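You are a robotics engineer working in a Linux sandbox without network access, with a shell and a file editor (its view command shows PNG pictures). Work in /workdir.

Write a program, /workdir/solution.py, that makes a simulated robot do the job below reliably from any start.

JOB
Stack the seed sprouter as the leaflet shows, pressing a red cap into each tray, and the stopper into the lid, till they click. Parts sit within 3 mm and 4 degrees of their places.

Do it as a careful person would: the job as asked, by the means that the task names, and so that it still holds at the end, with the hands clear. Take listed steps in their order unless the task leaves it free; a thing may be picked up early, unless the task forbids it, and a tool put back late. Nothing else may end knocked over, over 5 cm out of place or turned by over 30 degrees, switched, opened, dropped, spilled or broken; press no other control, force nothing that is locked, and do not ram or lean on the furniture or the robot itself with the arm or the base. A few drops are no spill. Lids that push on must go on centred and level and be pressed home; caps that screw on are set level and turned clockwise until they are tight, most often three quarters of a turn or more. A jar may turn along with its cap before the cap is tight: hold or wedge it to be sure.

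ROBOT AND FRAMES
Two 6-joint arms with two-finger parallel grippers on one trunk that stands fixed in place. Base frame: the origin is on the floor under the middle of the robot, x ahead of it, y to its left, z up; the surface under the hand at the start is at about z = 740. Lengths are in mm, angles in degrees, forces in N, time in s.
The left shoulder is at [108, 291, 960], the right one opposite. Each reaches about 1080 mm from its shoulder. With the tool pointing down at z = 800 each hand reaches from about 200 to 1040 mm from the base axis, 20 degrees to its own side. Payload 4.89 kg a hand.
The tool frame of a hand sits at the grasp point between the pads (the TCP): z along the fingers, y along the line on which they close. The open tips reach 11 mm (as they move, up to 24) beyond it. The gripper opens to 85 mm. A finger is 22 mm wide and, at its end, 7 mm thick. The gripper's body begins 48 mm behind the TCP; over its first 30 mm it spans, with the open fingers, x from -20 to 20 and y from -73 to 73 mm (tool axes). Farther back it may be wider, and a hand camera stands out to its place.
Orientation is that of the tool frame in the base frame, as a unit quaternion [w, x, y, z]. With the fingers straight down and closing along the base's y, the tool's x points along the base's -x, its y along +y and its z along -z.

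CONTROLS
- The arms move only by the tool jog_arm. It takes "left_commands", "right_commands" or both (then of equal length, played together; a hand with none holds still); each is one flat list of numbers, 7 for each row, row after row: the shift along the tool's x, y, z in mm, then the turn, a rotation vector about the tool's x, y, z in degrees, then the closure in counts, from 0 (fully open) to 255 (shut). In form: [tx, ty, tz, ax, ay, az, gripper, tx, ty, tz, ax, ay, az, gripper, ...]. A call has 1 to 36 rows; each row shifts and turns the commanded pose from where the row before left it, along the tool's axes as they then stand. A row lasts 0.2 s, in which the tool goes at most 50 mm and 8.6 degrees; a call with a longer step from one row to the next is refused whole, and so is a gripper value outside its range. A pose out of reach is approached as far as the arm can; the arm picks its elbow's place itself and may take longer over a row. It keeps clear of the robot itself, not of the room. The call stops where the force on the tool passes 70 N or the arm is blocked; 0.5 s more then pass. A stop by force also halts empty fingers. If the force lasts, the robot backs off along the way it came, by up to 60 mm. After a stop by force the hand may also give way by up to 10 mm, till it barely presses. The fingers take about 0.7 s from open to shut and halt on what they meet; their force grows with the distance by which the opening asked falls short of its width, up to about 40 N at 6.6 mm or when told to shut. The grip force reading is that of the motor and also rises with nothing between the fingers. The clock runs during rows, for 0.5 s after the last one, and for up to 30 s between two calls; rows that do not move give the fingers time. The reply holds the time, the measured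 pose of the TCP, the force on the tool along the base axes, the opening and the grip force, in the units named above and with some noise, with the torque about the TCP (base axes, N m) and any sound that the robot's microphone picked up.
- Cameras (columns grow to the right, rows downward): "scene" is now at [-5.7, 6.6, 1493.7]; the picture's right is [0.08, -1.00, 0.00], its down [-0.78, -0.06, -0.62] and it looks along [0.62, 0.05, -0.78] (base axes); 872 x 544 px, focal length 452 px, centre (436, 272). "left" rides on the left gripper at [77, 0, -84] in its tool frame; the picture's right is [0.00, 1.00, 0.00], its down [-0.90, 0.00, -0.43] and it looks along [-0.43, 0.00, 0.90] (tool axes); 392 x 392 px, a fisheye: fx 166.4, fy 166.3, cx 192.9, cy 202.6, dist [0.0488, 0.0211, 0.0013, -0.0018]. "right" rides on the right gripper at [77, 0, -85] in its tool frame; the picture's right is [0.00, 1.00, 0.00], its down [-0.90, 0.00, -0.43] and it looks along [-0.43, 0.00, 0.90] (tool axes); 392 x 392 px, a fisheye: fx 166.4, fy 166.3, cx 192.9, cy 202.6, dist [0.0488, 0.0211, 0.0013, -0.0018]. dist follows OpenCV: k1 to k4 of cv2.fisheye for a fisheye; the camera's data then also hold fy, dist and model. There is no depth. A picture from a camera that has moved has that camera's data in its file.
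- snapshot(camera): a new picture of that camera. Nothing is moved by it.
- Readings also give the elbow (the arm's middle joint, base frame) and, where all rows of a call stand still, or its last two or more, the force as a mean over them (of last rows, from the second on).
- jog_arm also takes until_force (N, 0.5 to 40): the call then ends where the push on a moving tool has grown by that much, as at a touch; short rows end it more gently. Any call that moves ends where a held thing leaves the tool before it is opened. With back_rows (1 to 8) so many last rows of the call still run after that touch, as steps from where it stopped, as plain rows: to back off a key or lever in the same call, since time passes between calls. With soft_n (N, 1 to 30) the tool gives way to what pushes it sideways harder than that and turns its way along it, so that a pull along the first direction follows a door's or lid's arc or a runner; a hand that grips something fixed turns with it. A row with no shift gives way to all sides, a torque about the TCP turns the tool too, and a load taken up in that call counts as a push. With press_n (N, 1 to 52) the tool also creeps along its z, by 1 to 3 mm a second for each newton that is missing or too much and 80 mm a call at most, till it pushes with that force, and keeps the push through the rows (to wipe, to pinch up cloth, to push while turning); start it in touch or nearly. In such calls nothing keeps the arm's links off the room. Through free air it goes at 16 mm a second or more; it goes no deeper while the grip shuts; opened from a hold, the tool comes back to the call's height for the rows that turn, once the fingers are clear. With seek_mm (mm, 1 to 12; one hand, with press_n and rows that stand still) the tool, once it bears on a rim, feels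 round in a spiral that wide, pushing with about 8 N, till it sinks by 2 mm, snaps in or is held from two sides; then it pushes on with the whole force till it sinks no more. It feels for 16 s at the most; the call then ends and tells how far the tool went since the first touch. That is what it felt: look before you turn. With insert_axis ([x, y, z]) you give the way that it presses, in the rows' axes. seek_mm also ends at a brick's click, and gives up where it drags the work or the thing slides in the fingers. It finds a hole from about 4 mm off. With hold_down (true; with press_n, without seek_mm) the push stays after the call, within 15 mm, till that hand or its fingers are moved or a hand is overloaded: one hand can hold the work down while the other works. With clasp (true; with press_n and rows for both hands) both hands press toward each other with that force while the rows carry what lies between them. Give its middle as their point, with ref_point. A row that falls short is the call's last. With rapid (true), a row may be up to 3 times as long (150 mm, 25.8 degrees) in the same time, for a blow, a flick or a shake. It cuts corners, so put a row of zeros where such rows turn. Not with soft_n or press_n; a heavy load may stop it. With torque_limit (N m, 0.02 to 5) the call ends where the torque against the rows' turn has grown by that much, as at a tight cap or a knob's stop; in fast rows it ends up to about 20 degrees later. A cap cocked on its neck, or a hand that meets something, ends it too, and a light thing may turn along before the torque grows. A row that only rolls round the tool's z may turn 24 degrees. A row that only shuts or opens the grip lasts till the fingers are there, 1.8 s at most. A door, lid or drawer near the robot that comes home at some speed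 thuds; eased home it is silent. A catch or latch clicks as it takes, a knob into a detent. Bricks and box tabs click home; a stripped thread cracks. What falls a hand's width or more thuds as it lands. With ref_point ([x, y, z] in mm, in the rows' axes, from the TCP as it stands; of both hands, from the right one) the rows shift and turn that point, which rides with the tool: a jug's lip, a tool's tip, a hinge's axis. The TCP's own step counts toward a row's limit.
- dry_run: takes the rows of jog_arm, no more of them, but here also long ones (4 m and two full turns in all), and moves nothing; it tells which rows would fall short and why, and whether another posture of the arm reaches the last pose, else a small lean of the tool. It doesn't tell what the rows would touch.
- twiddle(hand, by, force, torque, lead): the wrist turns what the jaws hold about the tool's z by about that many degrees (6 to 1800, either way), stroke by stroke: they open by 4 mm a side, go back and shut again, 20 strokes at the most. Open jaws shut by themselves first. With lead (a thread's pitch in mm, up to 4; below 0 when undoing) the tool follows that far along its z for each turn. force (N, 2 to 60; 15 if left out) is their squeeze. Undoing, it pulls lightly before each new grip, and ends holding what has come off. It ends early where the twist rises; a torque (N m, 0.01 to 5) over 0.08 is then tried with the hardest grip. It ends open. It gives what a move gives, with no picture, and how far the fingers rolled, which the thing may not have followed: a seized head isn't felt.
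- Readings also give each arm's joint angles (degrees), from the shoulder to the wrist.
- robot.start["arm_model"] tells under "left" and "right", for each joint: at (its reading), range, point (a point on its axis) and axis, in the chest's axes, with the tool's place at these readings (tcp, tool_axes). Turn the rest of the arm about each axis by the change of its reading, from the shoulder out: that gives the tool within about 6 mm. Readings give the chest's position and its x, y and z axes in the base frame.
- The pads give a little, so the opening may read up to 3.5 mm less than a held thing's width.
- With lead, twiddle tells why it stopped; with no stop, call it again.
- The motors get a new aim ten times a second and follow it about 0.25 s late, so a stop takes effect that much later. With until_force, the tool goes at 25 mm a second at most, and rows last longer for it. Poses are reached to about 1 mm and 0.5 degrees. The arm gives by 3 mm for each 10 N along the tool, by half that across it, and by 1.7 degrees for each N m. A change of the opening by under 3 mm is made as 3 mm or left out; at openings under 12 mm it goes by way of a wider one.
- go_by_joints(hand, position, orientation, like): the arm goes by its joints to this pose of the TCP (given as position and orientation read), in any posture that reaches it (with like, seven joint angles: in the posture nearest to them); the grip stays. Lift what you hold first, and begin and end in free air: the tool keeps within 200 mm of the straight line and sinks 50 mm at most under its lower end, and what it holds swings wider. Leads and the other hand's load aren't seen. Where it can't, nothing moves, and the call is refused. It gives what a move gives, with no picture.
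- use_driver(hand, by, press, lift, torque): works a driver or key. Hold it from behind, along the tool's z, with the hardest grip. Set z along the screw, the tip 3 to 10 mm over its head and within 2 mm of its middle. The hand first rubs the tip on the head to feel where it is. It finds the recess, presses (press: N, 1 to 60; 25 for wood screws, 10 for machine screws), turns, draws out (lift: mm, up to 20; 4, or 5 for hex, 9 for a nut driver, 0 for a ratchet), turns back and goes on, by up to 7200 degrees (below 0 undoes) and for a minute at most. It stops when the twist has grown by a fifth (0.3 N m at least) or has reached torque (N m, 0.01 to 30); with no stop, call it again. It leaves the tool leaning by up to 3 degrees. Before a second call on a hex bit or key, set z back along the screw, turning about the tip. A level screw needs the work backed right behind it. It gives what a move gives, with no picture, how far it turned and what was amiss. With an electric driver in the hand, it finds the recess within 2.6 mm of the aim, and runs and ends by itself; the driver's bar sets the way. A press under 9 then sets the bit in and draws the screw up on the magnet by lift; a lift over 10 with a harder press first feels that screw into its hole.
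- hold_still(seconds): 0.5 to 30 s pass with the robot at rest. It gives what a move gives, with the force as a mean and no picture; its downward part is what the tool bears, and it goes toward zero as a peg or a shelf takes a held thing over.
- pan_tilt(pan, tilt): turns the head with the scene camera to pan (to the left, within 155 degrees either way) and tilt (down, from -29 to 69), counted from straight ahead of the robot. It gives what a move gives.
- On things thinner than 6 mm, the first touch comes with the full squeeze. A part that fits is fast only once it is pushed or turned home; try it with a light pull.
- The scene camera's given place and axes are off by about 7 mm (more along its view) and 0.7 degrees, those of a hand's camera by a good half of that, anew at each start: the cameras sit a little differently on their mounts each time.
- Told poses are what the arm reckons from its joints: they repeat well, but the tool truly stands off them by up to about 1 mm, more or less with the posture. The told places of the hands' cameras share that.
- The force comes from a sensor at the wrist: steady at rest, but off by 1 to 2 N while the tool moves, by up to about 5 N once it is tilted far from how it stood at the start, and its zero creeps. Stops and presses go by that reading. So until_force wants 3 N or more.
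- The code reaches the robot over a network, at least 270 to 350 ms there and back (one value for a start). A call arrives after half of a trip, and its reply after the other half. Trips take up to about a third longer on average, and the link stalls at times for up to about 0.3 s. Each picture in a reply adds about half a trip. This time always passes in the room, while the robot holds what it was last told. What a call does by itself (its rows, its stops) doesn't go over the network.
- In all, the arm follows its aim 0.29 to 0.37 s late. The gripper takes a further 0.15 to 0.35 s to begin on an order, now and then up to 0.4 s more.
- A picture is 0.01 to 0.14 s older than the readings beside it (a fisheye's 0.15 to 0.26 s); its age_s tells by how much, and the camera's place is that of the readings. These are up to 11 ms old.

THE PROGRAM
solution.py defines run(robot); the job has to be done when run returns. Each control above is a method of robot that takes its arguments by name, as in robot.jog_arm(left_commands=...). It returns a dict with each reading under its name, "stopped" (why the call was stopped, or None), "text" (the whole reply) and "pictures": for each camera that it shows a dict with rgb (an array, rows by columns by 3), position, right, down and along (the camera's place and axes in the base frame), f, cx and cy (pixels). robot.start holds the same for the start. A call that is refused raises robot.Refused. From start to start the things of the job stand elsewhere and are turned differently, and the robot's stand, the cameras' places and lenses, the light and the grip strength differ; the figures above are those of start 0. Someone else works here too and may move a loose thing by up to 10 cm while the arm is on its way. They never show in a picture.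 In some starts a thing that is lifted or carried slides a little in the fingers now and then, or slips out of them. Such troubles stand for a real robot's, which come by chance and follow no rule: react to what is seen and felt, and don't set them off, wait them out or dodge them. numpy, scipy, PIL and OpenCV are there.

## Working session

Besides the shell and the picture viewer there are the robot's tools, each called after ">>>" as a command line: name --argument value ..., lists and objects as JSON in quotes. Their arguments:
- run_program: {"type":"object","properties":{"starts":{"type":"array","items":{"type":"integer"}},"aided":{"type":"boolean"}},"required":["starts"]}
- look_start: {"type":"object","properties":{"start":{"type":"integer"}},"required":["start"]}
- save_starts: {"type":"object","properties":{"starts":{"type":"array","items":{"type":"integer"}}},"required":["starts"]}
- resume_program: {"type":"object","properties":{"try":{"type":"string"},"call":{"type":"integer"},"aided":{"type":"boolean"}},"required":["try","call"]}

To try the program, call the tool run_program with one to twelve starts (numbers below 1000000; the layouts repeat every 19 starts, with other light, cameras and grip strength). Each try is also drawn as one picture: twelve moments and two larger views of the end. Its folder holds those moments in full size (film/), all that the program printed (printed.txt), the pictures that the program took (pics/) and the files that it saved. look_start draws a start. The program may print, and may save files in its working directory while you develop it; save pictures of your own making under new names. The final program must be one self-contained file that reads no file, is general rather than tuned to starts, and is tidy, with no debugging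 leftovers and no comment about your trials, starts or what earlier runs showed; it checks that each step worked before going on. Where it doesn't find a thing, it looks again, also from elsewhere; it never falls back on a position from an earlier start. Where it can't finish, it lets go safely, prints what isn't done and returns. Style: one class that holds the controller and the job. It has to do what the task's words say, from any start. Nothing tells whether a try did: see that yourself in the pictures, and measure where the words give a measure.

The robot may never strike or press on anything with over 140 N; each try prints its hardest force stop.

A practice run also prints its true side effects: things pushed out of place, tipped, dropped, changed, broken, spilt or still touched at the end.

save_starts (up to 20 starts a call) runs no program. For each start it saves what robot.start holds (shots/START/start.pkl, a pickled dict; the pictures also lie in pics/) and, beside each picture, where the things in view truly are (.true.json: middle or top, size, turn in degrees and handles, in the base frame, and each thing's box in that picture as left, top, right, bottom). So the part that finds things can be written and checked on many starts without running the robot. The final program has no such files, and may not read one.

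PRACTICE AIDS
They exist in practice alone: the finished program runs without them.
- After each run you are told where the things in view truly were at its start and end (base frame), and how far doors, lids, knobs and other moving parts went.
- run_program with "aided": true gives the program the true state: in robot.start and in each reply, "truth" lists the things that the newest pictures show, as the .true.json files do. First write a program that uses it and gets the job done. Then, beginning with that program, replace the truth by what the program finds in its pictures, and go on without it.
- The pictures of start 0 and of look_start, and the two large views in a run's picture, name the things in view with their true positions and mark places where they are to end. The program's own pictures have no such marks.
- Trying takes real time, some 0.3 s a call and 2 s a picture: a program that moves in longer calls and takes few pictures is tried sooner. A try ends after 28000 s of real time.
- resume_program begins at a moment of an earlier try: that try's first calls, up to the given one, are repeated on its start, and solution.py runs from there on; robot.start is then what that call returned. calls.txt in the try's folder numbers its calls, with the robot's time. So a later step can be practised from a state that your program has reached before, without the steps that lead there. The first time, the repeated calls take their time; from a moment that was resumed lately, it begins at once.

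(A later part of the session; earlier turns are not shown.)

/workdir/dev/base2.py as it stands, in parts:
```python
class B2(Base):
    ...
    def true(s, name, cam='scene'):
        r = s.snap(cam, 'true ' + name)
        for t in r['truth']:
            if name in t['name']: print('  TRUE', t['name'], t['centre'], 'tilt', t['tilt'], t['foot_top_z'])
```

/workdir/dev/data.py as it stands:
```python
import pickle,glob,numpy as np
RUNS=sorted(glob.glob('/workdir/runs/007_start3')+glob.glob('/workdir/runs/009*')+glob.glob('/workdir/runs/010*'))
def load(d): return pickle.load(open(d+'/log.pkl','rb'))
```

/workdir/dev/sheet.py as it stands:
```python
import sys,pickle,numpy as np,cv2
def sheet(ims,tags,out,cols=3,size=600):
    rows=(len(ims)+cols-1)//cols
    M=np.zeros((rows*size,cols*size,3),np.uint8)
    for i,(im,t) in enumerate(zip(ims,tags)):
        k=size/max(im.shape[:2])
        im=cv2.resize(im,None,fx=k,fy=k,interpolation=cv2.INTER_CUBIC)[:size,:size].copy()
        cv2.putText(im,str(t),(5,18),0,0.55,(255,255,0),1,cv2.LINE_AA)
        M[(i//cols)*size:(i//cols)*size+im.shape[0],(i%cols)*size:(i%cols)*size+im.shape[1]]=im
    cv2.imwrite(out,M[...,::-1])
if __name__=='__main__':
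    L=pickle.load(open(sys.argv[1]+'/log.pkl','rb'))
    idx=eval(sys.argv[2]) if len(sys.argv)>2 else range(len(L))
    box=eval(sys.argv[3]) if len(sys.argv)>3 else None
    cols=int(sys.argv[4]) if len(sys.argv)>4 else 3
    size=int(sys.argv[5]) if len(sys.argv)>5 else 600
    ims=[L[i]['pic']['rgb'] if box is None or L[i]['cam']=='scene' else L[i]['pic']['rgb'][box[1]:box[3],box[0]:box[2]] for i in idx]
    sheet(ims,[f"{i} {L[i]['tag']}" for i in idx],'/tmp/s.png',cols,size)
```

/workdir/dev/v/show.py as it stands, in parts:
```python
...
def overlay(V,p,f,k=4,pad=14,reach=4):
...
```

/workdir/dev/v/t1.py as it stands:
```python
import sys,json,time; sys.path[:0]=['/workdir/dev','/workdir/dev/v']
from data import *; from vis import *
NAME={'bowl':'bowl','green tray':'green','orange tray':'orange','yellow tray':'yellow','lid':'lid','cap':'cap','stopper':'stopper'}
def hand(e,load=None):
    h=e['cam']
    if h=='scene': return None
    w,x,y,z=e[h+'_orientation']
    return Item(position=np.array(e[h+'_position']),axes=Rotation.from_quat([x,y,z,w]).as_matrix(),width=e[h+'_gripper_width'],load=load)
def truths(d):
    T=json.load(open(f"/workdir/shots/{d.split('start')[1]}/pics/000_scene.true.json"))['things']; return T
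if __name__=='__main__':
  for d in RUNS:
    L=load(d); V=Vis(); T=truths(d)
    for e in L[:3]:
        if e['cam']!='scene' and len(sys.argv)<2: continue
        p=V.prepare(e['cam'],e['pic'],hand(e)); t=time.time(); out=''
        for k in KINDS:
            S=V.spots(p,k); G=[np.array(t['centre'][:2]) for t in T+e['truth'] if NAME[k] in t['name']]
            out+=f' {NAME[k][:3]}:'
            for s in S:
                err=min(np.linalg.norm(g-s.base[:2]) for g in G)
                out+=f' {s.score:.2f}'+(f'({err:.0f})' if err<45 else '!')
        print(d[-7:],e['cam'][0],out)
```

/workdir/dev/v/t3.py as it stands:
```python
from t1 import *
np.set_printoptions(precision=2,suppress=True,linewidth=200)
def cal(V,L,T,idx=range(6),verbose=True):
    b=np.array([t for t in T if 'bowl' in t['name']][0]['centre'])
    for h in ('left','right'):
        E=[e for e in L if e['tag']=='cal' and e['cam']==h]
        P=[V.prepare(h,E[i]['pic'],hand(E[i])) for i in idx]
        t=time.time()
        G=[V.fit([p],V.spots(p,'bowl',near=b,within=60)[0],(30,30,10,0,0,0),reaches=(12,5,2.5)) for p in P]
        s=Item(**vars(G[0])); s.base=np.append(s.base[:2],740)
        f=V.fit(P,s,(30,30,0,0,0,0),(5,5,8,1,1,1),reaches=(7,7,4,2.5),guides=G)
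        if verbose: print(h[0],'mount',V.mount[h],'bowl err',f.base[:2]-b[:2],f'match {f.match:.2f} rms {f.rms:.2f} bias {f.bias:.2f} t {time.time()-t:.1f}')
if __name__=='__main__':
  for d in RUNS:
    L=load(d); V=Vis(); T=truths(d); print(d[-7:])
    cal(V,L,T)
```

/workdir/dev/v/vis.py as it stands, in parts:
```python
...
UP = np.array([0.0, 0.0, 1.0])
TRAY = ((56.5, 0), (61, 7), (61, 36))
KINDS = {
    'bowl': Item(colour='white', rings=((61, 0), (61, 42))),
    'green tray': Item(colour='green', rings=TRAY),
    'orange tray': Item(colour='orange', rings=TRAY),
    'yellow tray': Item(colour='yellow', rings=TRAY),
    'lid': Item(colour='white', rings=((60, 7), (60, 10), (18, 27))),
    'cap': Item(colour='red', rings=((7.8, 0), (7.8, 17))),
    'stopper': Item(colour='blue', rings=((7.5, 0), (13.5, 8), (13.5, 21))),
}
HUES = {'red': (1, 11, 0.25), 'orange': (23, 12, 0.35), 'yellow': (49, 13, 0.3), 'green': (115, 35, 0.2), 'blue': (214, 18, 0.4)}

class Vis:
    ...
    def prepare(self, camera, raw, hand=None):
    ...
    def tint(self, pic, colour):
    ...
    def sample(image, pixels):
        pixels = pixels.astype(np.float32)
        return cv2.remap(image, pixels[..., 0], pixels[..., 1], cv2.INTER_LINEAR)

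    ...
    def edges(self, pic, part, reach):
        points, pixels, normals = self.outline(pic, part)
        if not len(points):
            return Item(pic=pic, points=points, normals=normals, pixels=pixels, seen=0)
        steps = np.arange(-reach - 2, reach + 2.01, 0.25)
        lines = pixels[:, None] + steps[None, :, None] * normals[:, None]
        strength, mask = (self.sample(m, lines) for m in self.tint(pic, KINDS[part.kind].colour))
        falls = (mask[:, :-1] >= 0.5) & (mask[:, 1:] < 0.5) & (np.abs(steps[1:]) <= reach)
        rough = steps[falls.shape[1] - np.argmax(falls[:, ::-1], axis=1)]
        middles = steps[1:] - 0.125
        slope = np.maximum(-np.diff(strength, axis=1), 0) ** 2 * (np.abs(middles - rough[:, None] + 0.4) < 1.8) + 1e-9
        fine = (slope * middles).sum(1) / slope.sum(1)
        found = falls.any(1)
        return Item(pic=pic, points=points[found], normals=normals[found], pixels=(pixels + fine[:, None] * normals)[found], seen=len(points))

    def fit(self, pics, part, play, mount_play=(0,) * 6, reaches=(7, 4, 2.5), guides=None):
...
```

```bash
cd /workdir && python3 - <<'E'
s=open('dev/v/vis.py').read()
s=s.replace("TRAY = ((56.5, 0), (61, 7), (61, 36))","TRAY = ((56, 1), (61, 9), (61, 36))")
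s=s.replace("((60, 7), (60, 10), (18, 27))","((60, 9), (60.5, 10), (18, 27))")
s=s.replace("((7.8, 0), (7.8, 17))","((7.8, 1), (7.8, 17))")
s=s.replace("((7.5, 0), (13.5, 8), (13.5, 21))","((7.5, 0.5), (13.5, 9.5), (13.5, 21))")
open('dev/v/vis.py','w').write(s)
E
python3 dev/v/t5.py | grep -v "hover', [0-9]\|grasped', [0-9]"
cat > dev/v/t6.py <<'E'
from t3 import *
from collections import defaultdict
K={v:k for k,v in NAME.items()}
D=defaultdict(list)
for d in RUNS:
    L=load(d); V=Vis(); T=truths(d); cal(V,L,T,verbose=False)
    b=np.array([t for t in T if 'bowl' in t['name']][0]['centre'])
    for i,e in enumerate(L):
        w=e['tag'].split()
        if w[0] not in ('top','done','aimed'): continue
        k=K[w[1]]; H=hand(e)
        held=min([t for t in e['truth'] if w[1] in t['name']],key=lambda t:np.linalg.norm(np.array(t['centre'])-H.position),default=None)
        if held is None: continue
        S=[t for t in e['truth']+[t for t in T if 'bowl' in t['name']] if np.linalg.norm(np.array(t['centre'][:2])-b[:2])<9 and any(n in t['name'] for n in ('tray','bowl','lid')) and (w[0]=='done' or t is not held)]
        top=max(S,key=lambda t:t['centre'][2]); tk=[k for k in NAME if NAME[k] in top['name']][0]
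        p=V.prepare(e['cam'],e['pic'],H)
        if w[0]!='done' and H.width>2:
            hb=np.array([*held['centre'][:2],held['foot_top_z'][0]])
            big=k not in ('cap','stopper')
            f=V.fit([p],Item(kind=k,base=hb+[0,0,2],axis=UP),(3,3,8,0,0,0) if big else (0,0,8,0,0,0))
            D['held',k.split()[-1],w[0]].append([*((f.base-hb)@H.axes),f.match,f.bias])
            if f.match<0.4 or abs(f.base[2]-hb[2])>3: print('held',d[-7:],i,e['tag'],f.base-hb,f.match)
            if big:
                c=(np.array(held['centre'])-H.position)@H.axes; H.load=(*c,61,36 if 'tray' in k else 6)
        if w[0]=='aimed': continue
        z={'bowl':740,'green tray':775,'orange tray':804,'yellow tray':833,'lid':862}[tk]
        g=np.array([*top['centre'][:2],z])
        f=V.fit([p],Item(kind=tk,base=g+[2,-2,0],axis=UP),(30,30,8,0,0,0))
        D['stack',tk.split()[-1],w[0]].append([*(f.base-g),f.match,f.bias])
        if f.match<0.7 or abs(f.base[2]-z)>2 or top['tilt']>1: print('stack',d[-7:],i,e['tag'],f.base-g,f.match,top['tilt'],top['foot_top_z'])
for k in sorted(D): A=np.array(D[k]); print(k,len(A),'mean',A.mean(0),'sd',A.std(0),'min match',A[:,3].min().round(2))
E
python3 dev/v/t6.py
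```

```text
l mount [ 5.5   3.08  2.16  0.24  0.44 -0.07] bowl err [ 0.74 -0.95] match 0.83 rms 0.25 bias -0.29 t 0.5
r mount [-1.71 -1.46 -2.25  0.28  0.1   0.16] bowl err [-1.15 -0.18] match 0.84 rms 0.29 bias -0.13 t 0.5
('cap', 'grasped') 33 mean [-0.56 -0.5   0.71  0.4 ] sd [1.   0.83 0.14 0.42] min match 0.34
('cap', 'high') 33 mean [-0.35 -0.56  0.88  0.67] sd [0.81 0.68 0.04 0.2 ] min match 0.79
('cap', 'hover') 33 mean [-0.59 -0.35  0.92  0.9 ] sd [0.73 0.61 0.04 0.15] min match 0.83
('cap', 'hover-high') 33 mean [-0.22  0.09  0.    0.  ] sd [0.41 0.29 0.   0.  ] min match 0.0
('lid', 'grasped') 11 mean [-0.86 -0.13  0.97  0.83] sd [0.69 0.35 0.02 0.21] min match 0.93
('lid', 'high') 11 mean [ 0.39 -0.26  0.97  0.6 ] sd [0.92 0.65 0.01 0.15] min match 0.95
('lid', 'hover') 11 mean [-0.5  -0.2   0.97  0.72] sd [0.72 0.63 0.01 0.22] min match 0.95
('lid', 'hover-high') 11 mean [-0.88  0.07  0.    0.  ] sd [0.5  0.21 0.   0.  ] min match 0.0
('stopper', 'grasped') 11 mean [-0.09 -0.62  0.71  0.77] sd [0.81 1.16 0.07 0.11] min match 0.53
('stopper', 'grasped-high') 2 mean [0.13 0.6  0.   0.  ] sd [0.43 0.61 0.   0.  ] min match 0.0
('stopper', 'high') 12 mean [ 0.32 -0.64  0.95  0.55] sd [0.66 0.6  0.02 0.09] min match 0.9
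('stopper', 'hover') 12 mean [-0.48  0.02  0.95  0.83] sd [1.51 1.05 0.01 0.1 ] min match 0.93
('stopper', 'hover-high') 11 mean [-0.31  0.34  0.    0.  ] sd [0.41 0.51 0.   0.  ] min match 0.0
('tray', 'grasped') 33 mean [-0.78 -0.43  0.89  0.1 ] sd [1.02 0.69 0.04 0.6 ] min match 0.8
('tray', 'grasped-high') 3 mean [-1.36  0.64  0.    0.  ] sd [0.56 0.45 0.   0.  ] min match 0.0
('tray', 'high') 34 mean [ 0.39 -0.46  0.86  0.11] sd [0.88 0.72 0.09 0.29] min match 0.56
('tray', 'hover') 34 mean [-0.34 -0.2   0.85 -0.05] sd [1.   1.19 0.08 0.43] min match 0.64
('tray', 'hover-high') 33 mean [-0.5   0.24  0.    0.  ] sd [0.39 0.43 0.   0.  ] min match 0.0
held _start3 66 top cap [ 0.    0.   -0.02] 0.2619363578899806
held _start3 67 aimed cap [0.   0.   1.15] 0.2567476124463091
stack _start3 76 done lid [-0.37  0.58  3.36] 0.9903846380298782 0 [862.0, 889.0]
stack _start3 82 top stopper [-0.94  0.83  2.  ] 0.9844844814661893 0 [862.0, 889.0]
held _start1 40 top cap [ 0.    0.   -0.04] 0.2641078356534116
held _start1 41 aimed cap [0.  0.  1.1] 0.2917799412246106
held _start2 55 aimed cap [ 0.    0.   10.37] 0.38559156388625476
stack _start2 63 done lid [0.14 0.83 2.93] 0.982544153512323 0 [862.0, 889.0]
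held start10 41 aimed cap [0.   0.   3.35] 0.6758061661521939
held start10 54 top cap [0.   0.   3.39] 0.5854508370064633
held start10 55 aimed cap [0.   0.   3.54] 0.4983192213440693
stack start10 63 done lid [ 0.09 -0.18  2.26] 0.9825325800856576 0 [862.0, 889.0]
held start11 27 aimed cap [ 0.    0.   10.33] 0.3495902032782291
stack start11 35 done orange [-0.12  1.49 -2.29] 0.48009827822022644 0 [804.0, 840.0]
stack start11 40 top cap [-0.64  0.54 -0.6 ] 0.6447624074546054 0 [804.0, 840.0]
held start11 41 aimed cap [0.   0.   4.81] 0.6458024067481389
stack start11 42 done cap [-0.62  0.71 -2.23] 0.5431902513762374 0 [804.0, 840.0]
stack start11 49 done yellow [0.02 0.06 1.57] 0.8765394519736174 6 [827.0, 881.0]
stack start11 54 top cap [-0.23  1.29  1.52] 0.7473684379054488 6 [827.0, 881.0]
held start11 55 aimed cap [ 0.    0.   13.52] 0.4397573892379972
stack start11 56 done cap [0.13 1.9  0.43] 0.7126648771737761 6 [827.0, 881.0]
stack start11 61 top lid [-0.25  1.01  1.66] 0.7891961865605992 6 [827.0, 881.0]
stack start11 63 done lid [1.23 1.93 4.16] 0.973330814622068 5 [858.0, 899.0]
stack start11 68 top stopper [1.43 0.95 4.25] 0.9682317117495298 5 [858.0, 899.0]
stack start11 70 done stopper [0.78 1.   4.17] 0.9670951326795885 5 [858.0, 899.0]
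stack _start4 40 top cap [ 0.73 -0.7  -0.73] 0.612091421537935 0 [804.0, 840.0]
stack _start4 42 done cap [ 1.82 -1.51 -3.73] 0.6007319838325085 0 [804.0, 840.0]
stack _start4 47 top yellow [ 2.38 -0.93 -4.36] 0.5978707268727719 0 [804.0, 840.0]
stack _start4 49 done yellow [ 0.66  0.17 -2.47] 0.6843771558883489 0 [833.0, 869.0]
held _start5 27 aimed cap [0.   0.   4.59] 0.6665466228015186
held _start5 41 aimed cap [0.   0.   4.59] 0.5981991436289229
held _start5 55 aimed cap [0.   0.   5.69] 0.35448842014517656
held _start6 30 aimed cap [ 0.    0.   13.56] 0.7079687140629483
held _start6 43 top cap [0.   0.   6.03] 0.5824286039102112
stack _start6 43 top cap [ 2.08 -0.92 -5.09] 0.5599907371791117 0 [804.0, 840.0]
held _start6 44 aimed cap [0.   0.   9.11] 0.4311358515236554
stack _start6 45 done cap [ 2.29 -1.79 -8.1 ] 0.6372811155485759 0 [804.0, 840.0]
stack _start6 50 top yellow [ 2.81 -1.82 -7.96] 0.6543220654032704 0 [804.0, 840.0]
stack _start6 52 done yellow [-0.2   0.16 -2.56] 0.5430719637630711 0 [833.0, 869.0]
held _start6 58 aimed cap [0.   0.   4.65] 0.4102368308456006
stack _start6 66 done lid [ 0.37 -0.32  2.4 ] 0.980356177136601 0 [862.0, 889.0]
held _start7 27 aimed cap [0.   0.   3.04] 0.5240639427525012
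held _start7 40 top cap [0.   0.   1.67] 0.14004527692178018
held _start7 55 aimed cap [0.  0.  6.1] 0.42730478318856074
stack _start8 63 done lid [0.45 0.3  2.2 ] 0.9840981898186683 0 [862.0, 889.0]
held _start9 27 aimed cap [ 0.   0.  10.3] 0.4552693364023135
held _start9 34 aimed orange [ 0.32 -0.47 -3.03] 0.7731663537333654
stack _start9 35 done orange [-1.68  0.75 -1.62] 0.5120843351928555 0 [804.0, 840.0]
stack _start9 40 top cap [-1.52  0.85 -2.05] 0.5631258144808142 0 [804.0, 840.0]
stack _start9 42 done cap [ 0.43 -1.65 -9.43] 0.5933244674679248 0 [804.0, 840.0]
stack _start9 54 top cap [-1.99  0.44 -2.22] 0.5708596677750469 0 [833.0, 869.0]
stack _start9 63 done lid [-0.86  0.06  2.04] 0.9480406201987116 0 [862.0, 889.0]
('held', 'cap', 'aimed') 33 mean [-0.   -0.   -3.89  0.51 -0.25] sd [0.01 0.01 3.91 0.12 0.82] min match 0.26
('held', 'cap', 'top') 33 mean [-0.   -0.   -0.89  0.62  0.47] sd [0.   0.01 1.6  0.17 0.6 ] min match 0.14
('held', 'lid', 'aimed') 11 mean [ 0.08 -0.24 -1.61  0.96  0.05] sd [0.51 0.55 0.39 0.01 0.1 ] min match 0.94
('held', 'lid', 'top') 11 mean [-0.21 -0.06 -1.38  0.95  0.15] sd [0.85 0.58 0.46 0.04 0.13] min match 0.83
('held', 'stopper', 'aimed') 11 mean [0.   0.   0.48 0.64 0.43] sd [0.01 0.01 1.22 0.11 0.38] min match 0.5
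('held', 'stopper', 'top') 11 mean [-0.    0.   -0.31  0.67  0.69] sd [0.   0.   1.14 0.08 0.25] min match 0.54
('held', 'tray', 'aimed') 33 mean [-1.01 -0.34  0.04  0.81  0.2 ] sd [0.83 0.75 1.17 0.06 0.24] min match 0.67
('held', 'tray', 'top') 33 mean [-0.93 -0.16  0.04  0.83 -0.01] sd [0.95 0.74 1.11 0.06 0.3 ] min match 0.65
('stack', 'bowl', 'top') 11 mean [ 0.09 -0.35 -0.36  0.94 -0.  ] sd [0.76 0.61 0.22 0.02 0.  ] min match 0.89
('stack', 'lid', 'done') 22 mean [ 0.13 -0.08  2.12  0.97  0.01] sd [0.67 0.76 0.8  0.01 0.01] min match 0.94
('stack', 'lid', 'top') 11 mean [ 0.31 -0.07  1.83  0.97  0.01] sd [0.82 0.61 0.8  0.01 0.01] min match 0.95
('stack', 'tray', 'done') 66 mean [ 0.04 -0.19 -0.42  0.87 -0.  ] sd [0.78 0.78 1.75 0.13 0.01] min match 0.48
('stack', 'tray', 'top') 67 mean [ 0.05 -0.19 -0.12  0.88 -0.  ] sd [0.9  0.7  1.45 0.11 0.01] min match 0.56
```

```bash
cd /workdir && cat > dev/v/show2.py <<'E'
from show import *
ims=[];tags=[]
for r,i,k,z in eval(sys.argv[1]):
    d=[x for x in RUNS if x.endswith('start%d'%r)][0]
    L=load(d); V=Vis(); T=truths(d); cal(V,L,T,verbose=False); e=L[i]; k=K[k]
    H=hand(e); p=V.prepare(e['cam'],e['pic'],H)
    g=min([t for t in e['truth'] if NAME[k] in t['name']],key=lambda t:np.linalg.norm(np.array(t['centre'])-H.position))
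    f=Item(kind=k,base=np.array([*g['centre'][:2],z or g['foot_top_z'][0]]),axis=UP)
    ims.append(overlay(V,p,f,pad=8));tags.append(f"{r} {i} {e['tag']} g{p.grey:.0f}")
sheet(ims,tags,'/tmp/s.png',4,480)
E
python3 dev/v/show2.py "[(11,35,'orange',0),(6,45,'orange',0),(9,42,'orange',0),(6,52,'yellow',0),(6,43,'cap',0),(3,66,'cap',0),(7,40,'cap',0),(9,26,'cap',0)]"
```

```text
(no output)
```

View /tmp/s.png

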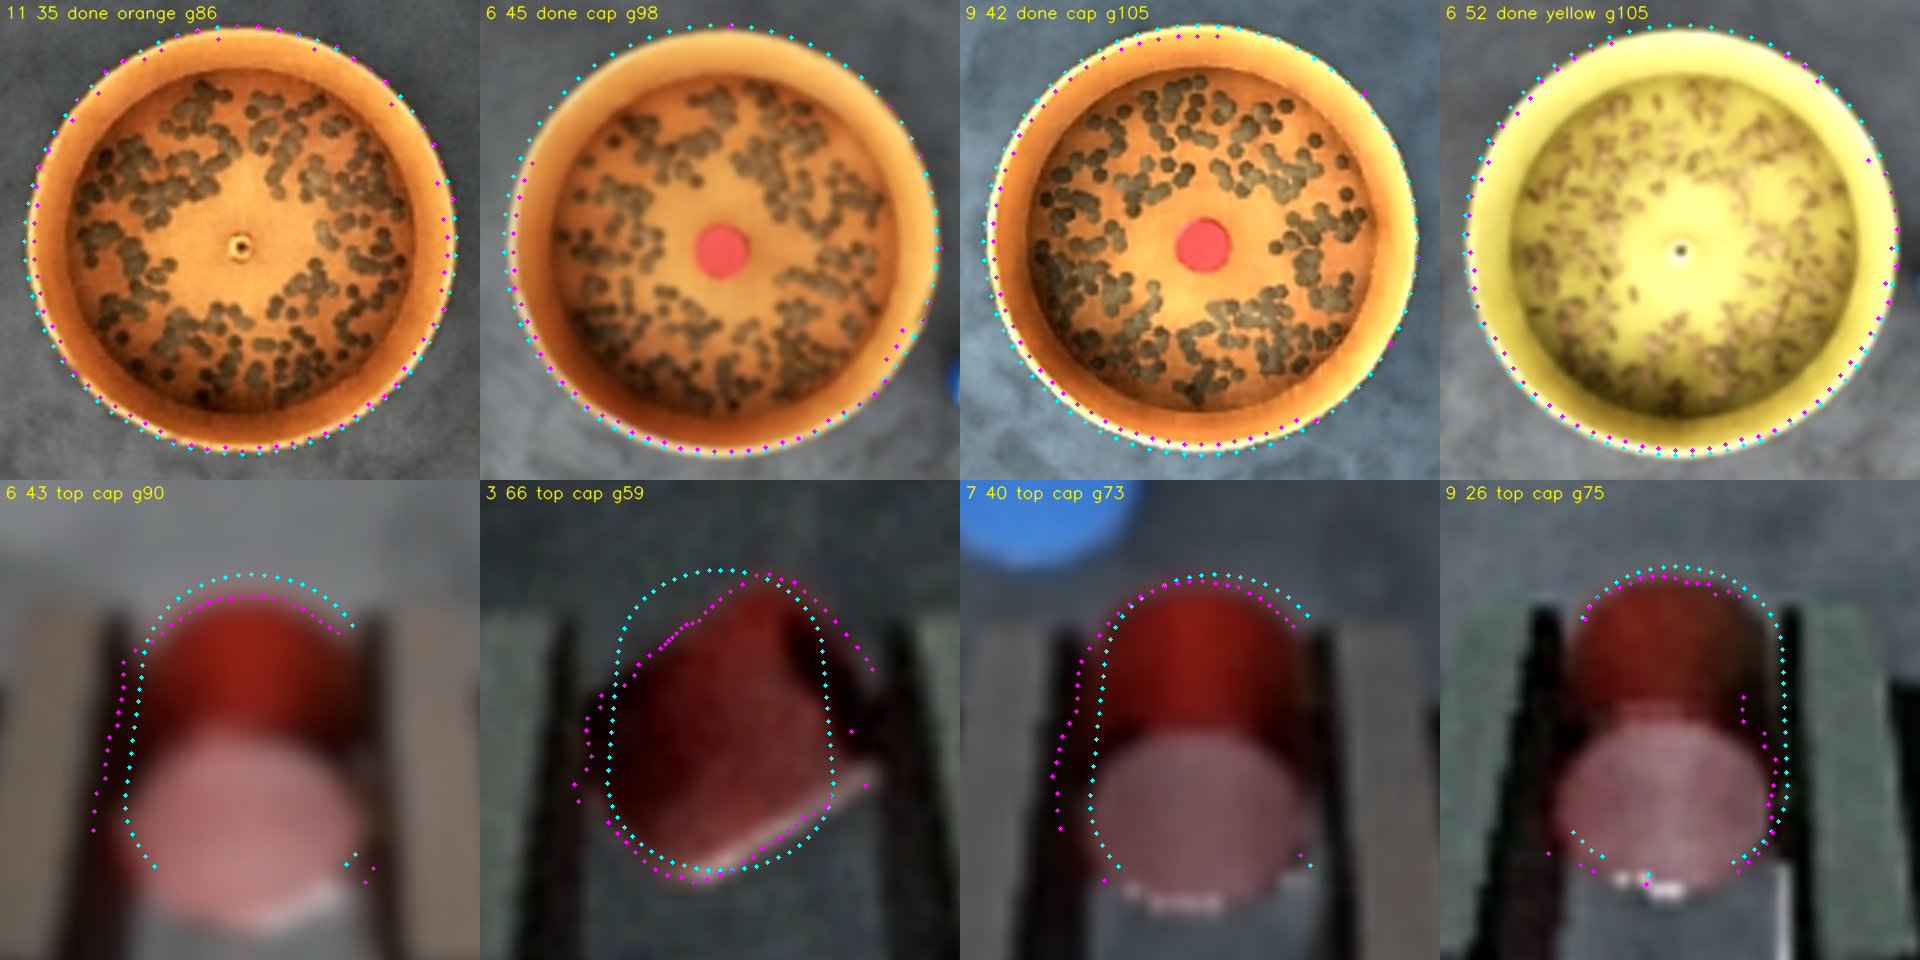

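```bash
cd /workdir && python3 - <<'E'
s=open('dev/v/vis.py').read()
s=s.replace("'red': (1, 11, 0.25)","'red': (355, 16, 0.22)")
s=s.replace("""        strength, mask = (self.sample(m, lines) for m in self.tint(pic, KINDS[part.kind].colour))
""","""        strength, mask = (self.sample(m, lines) for m in self.tint(pic, KINDS[part.kind].colour))
        if 'tray' in part.kind:
            glare = self.sample(pic.high, lines) - 1.2 * pic.grey
            strength, mask = 0.5 * strength + np.maximum(glare, 0), np.maximum(mask, glare / 100)
""")
open('dev/v/vis.py','w').write(s)
E
python3 dev/v/t5.py | grep "tray" ; python3 dev/v/t6.py | grep -v "^held\|lid "
cat > dev/v/t7.py <<'E'
from t3 import *
K={v:k for k,v in NAME.items()}
for d in RUNS:
    L=load(d); V=Vis(); T=truths(d); cal(V,L,T,verbose=False); out=d[-7:]
    for i,e in enumerate(L):
        w=e['tag'].split()
        if w[0]!='done' or w[1] not in ('green','orange','yellow','lid'): continue
        e2=[x for x in L[i:] if x['tag'].startswith('aimed')][0]
        k=K[w[1]]; top=[t for t in e['truth'] if w[1] in t['name']][0]
        z={'green tray':775,'orange tray':804,'yellow tray':833,'lid':862}[k]
        g=np.array([*top['centre'][:2],z])
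        P=[V.prepare(x['cam'],x['pic'],hand(x)) for x in (e,e2)]
        f=V.fit(P,Item(kind=k,base=g,axis=UP),(10,10,5,5,5,0))
        out+=f" | {w[1][0]} {'=' if e['cam']==e2['cam'] else 'x'} dz {f.base[2]-z:4.1f} tilt {np.degrees(np.arccos(f.axis[2])):.1f}/{top['tilt']} m {f.match:.2f}"
    print(out)
E
python3 dev/v/t7.py
```

```text
('tray', 'grasped') 33 mean [-1.44 -0.09  0.84  0.55] sd [0.85 0.71 0.08 0.29] min match 0.7
('tray', 'grasped-high') 3 mean [-1.12  0.74  0.    0.  ] sd [0.88 0.48 0.   0.  ] min match 0.0
('tray', 'high') 34 mean [-0.37 -0.57  0.93 -0.01] sd [0.84 0.65 0.02 0.17] min match 0.89
('tray', 'hover') 34 mean [-0.9   0.25  0.86  0.08] sd [1.03 1.09 0.09 0.26] min match 0.69
('tray', 'hover-high') 33 mean [-0.31  0.55  0.    0.  ] sd [0.51 0.29 0.   0.  ] min match 0.0
('tray', 'grasped', 9) 65 [-2.32 -0.99 -0.48]
('tray', 'grasped', 36) 37 [-0.71  0.05  0.54]
('tray', 'hover', 9) 718 [-1.15 -0.7  -0.01]
('tray', 'hover', 36) 854 [-0.98 -0.29  0.35]
stack _start3 82 top stopper [-0.94  0.83  2.  ] 0.9844844814661893 0 [862.0, 889.0]
stack start11 49 done yellow [ 0.3  -0.33  1.97] 0.9475917176020098 6 [827.0, 881.0]
stack start11 54 top cap [-0.08  0.78  2.11] 0.9599639879491563 6 [827.0, 881.0]
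stack start11 56 done cap [0.33 0.91 1.69] 0.9499147133028285 6 [827.0, 881.0]
stack start11 68 top stopper [1.43 0.95 4.25] 0.9682317117495298 5 [858.0, 899.0]
stack start11 70 done stopper [0.78 1.   4.17] 0.9670951326795885 5 [858.0, 899.0]
('held', 'cap', 'aimed') 33 mean [-0.    0.   -4.75  0.51 -0.32] sd [0.02 0.01 4.47 0.12 0.83] min match 0.24
('held', 'cap', 'top') 33 mean [-0.   -0.   -0.85  0.61  0.46] sd [0.   0.   1.59 0.17 0.59] min match 0.14
('held', 'lid', 'aimed') 11 mean [ 0.08 -0.24 -1.61  0.96  0.05] sd [0.51 0.55 0.39 0.01 0.1 ] min match 0.94
('held', 'lid', 'top') 11 mean [-0.21 -0.06 -1.38  0.95  0.15] sd [0.85 0.58 0.46 0.04 0.13] min match 0.83
('held', 'stopper', 'aimed') 11 mean [0.   0.   0.48 0.64 0.43] sd [0.01 0.01 1.22 0.11 0.38] min match 0.5
('held', 'stopper', 'top') 11 mean [-0.    0.   -0.31  0.67  0.69] sd [0.   0.   1.14 0.08 0.25] min match 0.54
('held', 'tray', 'aimed') 33 mean [-1.31 -0.39 -0.86  0.81  0.25] sd [0.82 0.79 0.65 0.1  0.19] min match 0.55
('held', 'tray', 'top') 33 mean [-1.28 -0.11 -0.45  0.77  0.24] sd [0.86 0.78 0.64 0.13 0.22] min match 0.47
('stack', 'bowl', 'top') 11 mean [ 0.09 -0.35 -0.36  0.94 -0.  ] sd [0.76 0.61 0.22 0.02 0.  ] min match 0.89
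('stack', 'lid', 'done') 22 mean [ 0.13 -0.08  2.12  0.97  0.01] sd [0.67 0.76 0.8  0.01 0.01] min match 0.94
('stack', 'lid', 'top') 11 mean [ 0.31 -0.07  1.83  0.97  0.01] sd [0.82 0.61 0.8  0.01 0.01] min match 0.95
('stack', 'tray', 'done') 66 mean [ 0.15 -0.26 -0.26  0.96 -0.  ] sd [0.72 0.64 0.54 0.01 0.  ] min match 0.91
('stack', 'tray', 'top') 67 mean [ 0.1  -0.22 -0.19  0.95 -0.  ] sd [0.75 0.64 0.6  0.02 0.01] min match 0.87
_start3 | g x dz  1.2 tilt 1.7/0 m 0.88 | o x dz  1.5 tilt 1.0/0 m 0.92 | y = dz  0.6 tilt 1.4/0 m 0.85 | l x dz  1.3 tilt 1.4/0 m 0.92
_start1 | g x dz  0.7 tilt 1.4/0 m 0.85 | o x dz  1.5 tilt 0.9/0 m 0.91 | y x dz -0.9 tilt 2.1/0 m 0.85 | l x dz  0.7 tilt 0.2/0 m 0.98
_start2 | g = dz -0.9 tilt 3.5/0 m 0.83 | o x dz  0.3 tilt 1.9/0 m 0.81 | y x dz  0.9 tilt 2.3/0 m 0.82 | l x dz -0.1 tilt 1.0/0 m 0.95
start10 | g x dz  0.8 tilt 1.8/0 m 0.92 | o = dz  1.6 tilt 1.0/0 m 0.94 | y x dz -0.8 tilt 1.6/0 m 0.84 | l x dz  2.0 tilt 0.7/0 m 0.96
start11 | g x dz -0.6 tilt 3.1/0 m 0.78 | o = dz  0.7 tilt 1.5/0 m 0.91 | y x dz  2.6 tilt 4.7/6 m 0.88 | l x dz  5.2 tilt 6.6/5 m 0.90
_start4 | g x dz -1.3 tilt 2.5/0 m 0.84 | o x dz  0.7 tilt 2.3/0 m 0.87 | y x dz -0.0 tilt 0.8/0 m 0.88 | l x dz  2.1 tilt 0.4/0 m 0.96
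_start5 | g = dz  0.8 tilt 1.6/0 m 0.88 | o = dz  1.6 tilt 0.7/0 m 0.91 | y x dz -0.5 tilt 1.4/0 m 0.86 | l x dz  4.1 tilt 0.4/0 m 0.98
_start6 | g = dz  0.6 tilt 0.4/0 m 0.92 | o x dz  1.8 tilt 0.7/0 m 0.94 | y x dz -0.1 tilt 1.4/0 m 0.83 | l x dz  0.5 tilt 0.5/0 m 0.97
_start7 | g x dz  0.7 tilt 1.4/0 m 0.87 | o x dz  1.9 tilt 1.4/0 m 0.90 | y x dz -0.3 tilt 1.7/0 m 0.80 | l x dz  2.0 tilt 1.4/0 m 0.94
_start8 | g = dz -1.1 tilt 2.1/0 m 0.83 | o = dz  1.2 tilt 0.3/0 m 0.95 | y x dz  0.2 tilt 1.9/0 m 0.86 | l x dz  0.1 tilt 0.5/0 m 0.98
_start9 | g = dz -0.0 tilt 2.8/0 m 0.87 | o = dz  1.0 tilt 1.7/0 m 0.85 | y x dz -3.1 tilt 2.6/0 m 0.75 | l x dz  4.9 tilt 1.5/0 m 0.90
```

```bash
cd /workdir && python3 - <<'E'
import sys,json,glob; sys.path.insert(0,'dev')
from data import *
import numpy as np
for s in range(19):
    A={}
    for f in glob.glob(f'shots/{s}/pics/*.true.json'):
        for t in json.load(open(f))['things']: A[t['name'],tuple(t['centre'])]=t
    for d in RUNS:
        if d.endswith(f'start{s}'):
            for e in load(d)[:3]:
                for t in e['truth']: A[t['name'],tuple(t['centre'])]=t
    P=[t for t in A.values() if any(k in t['name'] for k in ('tray','cap','lid','stopper','bowl'))]
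    out=f'{s} '
    for t in A.values():
        if t not in P:
            out+=f"{t['name'][:8]} {t['centre'][:2]} yaw {t['yaw']} "
            if 'pot' in t['name']: out+='gap %.0f '%min(np.linalg.norm(np.array(p['centre'][:2])-t['centre'][:2])-p['size'][0]/2 for p in P)
    print(out,'bowl',[p['centre'][:2] for p in P if 'bowl' in p['name']])
E
cat > solution.py <<'E'
def run(robot):
    for rows in ([0,0,50,0,30,0,0], [0,0,50,0,0,0,0, -900,0,0,0,0,0,0], [0,0,280,0,0,0,0, 0,0,0,0,45,0,0, 0,0,0,0,-90,0,0]):
        r = robot.dry_run(right_commands=rows)
        print({k: v for k, v in r.items() if k != 'pictures'})
E
```

```text
0  bowl [[580.0, 100.0]]
1  bowl [[630.0, 0.0]]
2  bowl [[680.0, 150.0]]
3  bowl [[580.0, 150.0]]
4 leaflet [946.0, -225.0] yaw -86.0  bowl [[580.0, 0.0]]
5  bowl [[680.0, 150.0]]
6  bowl [[730.0, 100.0]]
7  bowl [[680.0, 50.0]]
8 pot of b [970.0, 597.0] yaw -90.0 gap 278  bowl [[580.0, 100.0]]
9  bowl [[580.0, 100.0]]
10 leaflet [942.0, -171.0] yaw -95.0  bowl [[580.0, 100.0]]
11 leaflet [929.0, -360.0] yaw -90.0  bowl [[580.0, -50.0]]
12  bowl [[580.0, 150.0]]
13 leaflet [968.0, -146.0] yaw -82.0  bowl [[630.0, 100.0]]
14 leaflet [954.0, -192.0] yaw -91.0  bowl [[580.0, 100.0]]
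15 leaflet [999.0, -190.0] yaw -90.0  bowl [[630.0, 50.0]]
16 leaflet [1053.0, -193.0] yaw -89.0  bowl [[680.0, 50.0]]
17 leaflet [892.0, -293.0] yaw -87.0  bowl [[630.0, 50.0]]
18  bowl [[680.0, 150.0]]
```

>>> run_program --starts '[0]' --aided true

```text
start 0: the program ran to its end; ended at 1 s after 3 calls; force stops 0; side effects: none; picture: runs/015_start0/film.png
truly, at the start (base frame, mm): green seed tray middle [657.0, 482.0, 758.0], turned 65.0 degrees; orange seed tray middle [663.0, -57.0, 758.0], turned -24.0 degrees; yellow seed tray middle [770.0, 136.0, 758.0], turned 104.0 degrees; sprouter lid middle [616.0, -274.0, 753.0], turned -153.0 degrees; siphon cap middle [551.0, 327.0, 748.0], turned -44.0 degrees; siphon cap middle [435.0, 235.0, 748.0], turned 62.0 degrees; siphon cap middle [391.0, 51.0, 748.0], turned 78.0 degrees; vent stopper middle [762.0, 276.0, 750.0], turned 114.0 degrees; sprouter bowl middle [580.0, 100.0, 761.0], turned -90.0 degrees
truly, at the end (base frame, mm): green seed tray middle [657.0, 482.0, 758.0], turned 65.0 degrees; orange seed tray middle [663.0, -57.0, 758.0], turned -24.0 degrees; yellow seed tray middle [770.0, 136.0, 758.0], turned 104.0 degrees; sprouter lid middle [616.0, -274.0, 753.0], turned -153.0 degrees; siphon cap middle [551.0, 327.0, 748.0], turned -44.0 degrees; siphon cap middle [435.0, 235.0, 748.0], turned 62.0 degrees; siphon cap middle [391.0, 51.0, 748.0], turned 78.0 degrees; vent stopper middle [762.0, 276.0, 750.0], turned 114.0 degrees; sprouter bowl middle [580.0, 100.0, 761.0], turned -90.0 degrees
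centre': [663.0, -57.0, 758.0], 'size': [122.0, 122.0, 36.0], 'yaw': -24.0, 'tilt': 0, 'foot_top_z': [740.0, 776.0]}, {'name': 'yellow seed tray', 'centre': [770.0, 136.0, 758.0], 'size': [122.0, 122.0, 36.0], 'yaw': 104.0, 'tilt': 0, 'foot_top_z': [740.0, 776.0]}, {'name': 'sprouter lid', 'centre': [616.0, -274.0, 753.0], 'size': [120.0, 120.0, 27.0], 'yaw': -153.0, 'tilt': 0, 'foot_top_z': [740.0, 767.0]}, {'name': 'siphon cap', 'centre': [551.0, 327.0, 748.0], 'size': [16.0, 15.0, 17.0], 'yaw': -44.0, 'tilt': 0, 'foot_top_z': [740.0, 757.0]}, {'name': 'siphon cap', 'centre': [435.0, 235.0, 748.0], 'size': [16.0, 15.0, 17.0], 'yaw': 62.0, 'tilt': 0, 'foot_top_z': [740.0, 757.0]}, {'name': 'siphon cap', 'centre': [391.0, 51.0, 748.0], 'size': [16.0, 15.0, 17.0], 'yaw': 78.0, 'tilt': 0, 'foot_top_z': [740.0, 757.0]}, {'name': 'vent stopper', 'centre': [762.0, 276.0, 750.0], 'size': [28.0, 28.0, 21.0], 'yaw': 114.0, 'tilt': 0, 'foot_top_z': [740.0, 761.0]}, {'name': 'sprouter bowl', 'centre': [580.0, 100.0, 761.0], 'size': [122.0, 122.0, 42.0], 'yaw': -90.0, 'tilt': 0, 'foot_top_z': [740.0, 782.0]}]}
{'stopped': None, 'text': 'every row is in reach', 'every row is in reach': '', 'truth': [{'name': 'green seed tray', 'centre': [657.0, 482.0, 758.0], 'size': [122.0, 122.0, 36.0], 'yaw': 65.0, 'tilt': 0, 'foot_top_z': [740.0, 776.0]}, {'name': 'orange seed tray', 'centre': [663.0, -57.0, 758.0], 'size': [122.0, 122.0, 36.0], 'yaw': -24.0, 'tilt': 0, 'foot_top_z': [740.0, 776.0]}, {'name': 'yellow seed tray', 'centre': [770.0, 136.0, 758.0], 'size': [122.0, 122.0, 36.0], 'yaw': 104.0, 'tilt': 0, 'foot_top_z': [740.0, 776.0]}, {'name': 'sprouter lid', 'centre': [616.0, -274.0, 753.0], 'size': [120.0, 120.0, 27.0], 'yaw': -153.0, 'tilt': 0, 'foot_top_z': [740.0, 767.0]}, {'name':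 'siphon cap', 'centre': [551.0, 327.0, 748.0], 'size': [16.0, 15.0, 17.0], 'yaw': -44.0, 'tilt': 0, 'foot_top_z': [740.0, 757.0]}, {'name': 'siphon cap', 'centre': [435.0, 235.0, 748.0], 'size': [16.0, 15.0, 17.0], 'yaw': 62.0, 'tilt': 0, 'foot_top_z': [740.0, 757.0]}, {'name': 'siphon cap', 'centre': [391.0, 51.0, 748.0], 'size': [16.0, 15.0, 17.0], 'yaw': 78.0, 'tilt': 0, 'foot_top_z': [740.0, 757.0]}, {'name': 'vent stopper', 'centre': [762.0, 276.0, 750.0], 'size': [28.0, 28.0, 21.0], 'yaw': 114.0, 'tilt': 0, 'foot_top_z': [740.0, 761.0]}, {'name': 'sprouter bowl', 'centre': [580.0, 100.0, 761.0], 'size': [122.0, 122.0, 42.0], 'yaw': -90.0, 'tilt': 0, 'foot_top_z': [740.0, 782.0]}]}
```

```bash
cd /workdir && sed "s/, 'truth.*//" runs/015_start0/printed.txt | cut -c1-700; grep -rho "'heard': [^}]*}" runs/*/log.txt runs/*/printed.txt 2>/dev/null | sort | uniq -c; grep -rh -i "seek\|sank\|held from" runs/*/printed.txt | cut -c1-420 | head -5
```

```text
{'stopped': None, 'text': 'every row is in reach', 'every row is in reach': ''
{'stopped': None, 'text': 'right hand would fall short: row 2 (row 2: joint 3 at its end (1 is at the shoulder); short by 645.0 mm and 0.0 degrees; no clear posture reaches the last pose from here)', 'right hand would fall short': 'row 2 (row 2: joint 3 at its end (1 is at the shoulder); short by 645.0 mm and 0.0 degrees; no clear posture reaches the last pose from here)'
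{'stopped': None, 'text': 'every row is in reach', 'every row is in reach': ''
      1 'heard': 'snap', 'stops so far': '1, the hardest at 70 N'}
     39 'heard': 'snap'}
      2 'heard': 'thud'}
PRESS 12 {'seek_mm': 5} [578.9 101.8 817. ] F [-1.0, -0.3, 1.2] T [0.06, -0.13, -0.02] w 15.6 t 176.0 stopped in row 5 (left hand): it sank and bears again, or is held from two sides; the commanded pose is now the measured one {'the left tool went since the first touch': [-2.7, -1.5, -10.0], 'heard': 'snap'}
stopped in row 5 (left hand): it sank and bears again, or is held from two sides; the commanded pose is now the measured one
```

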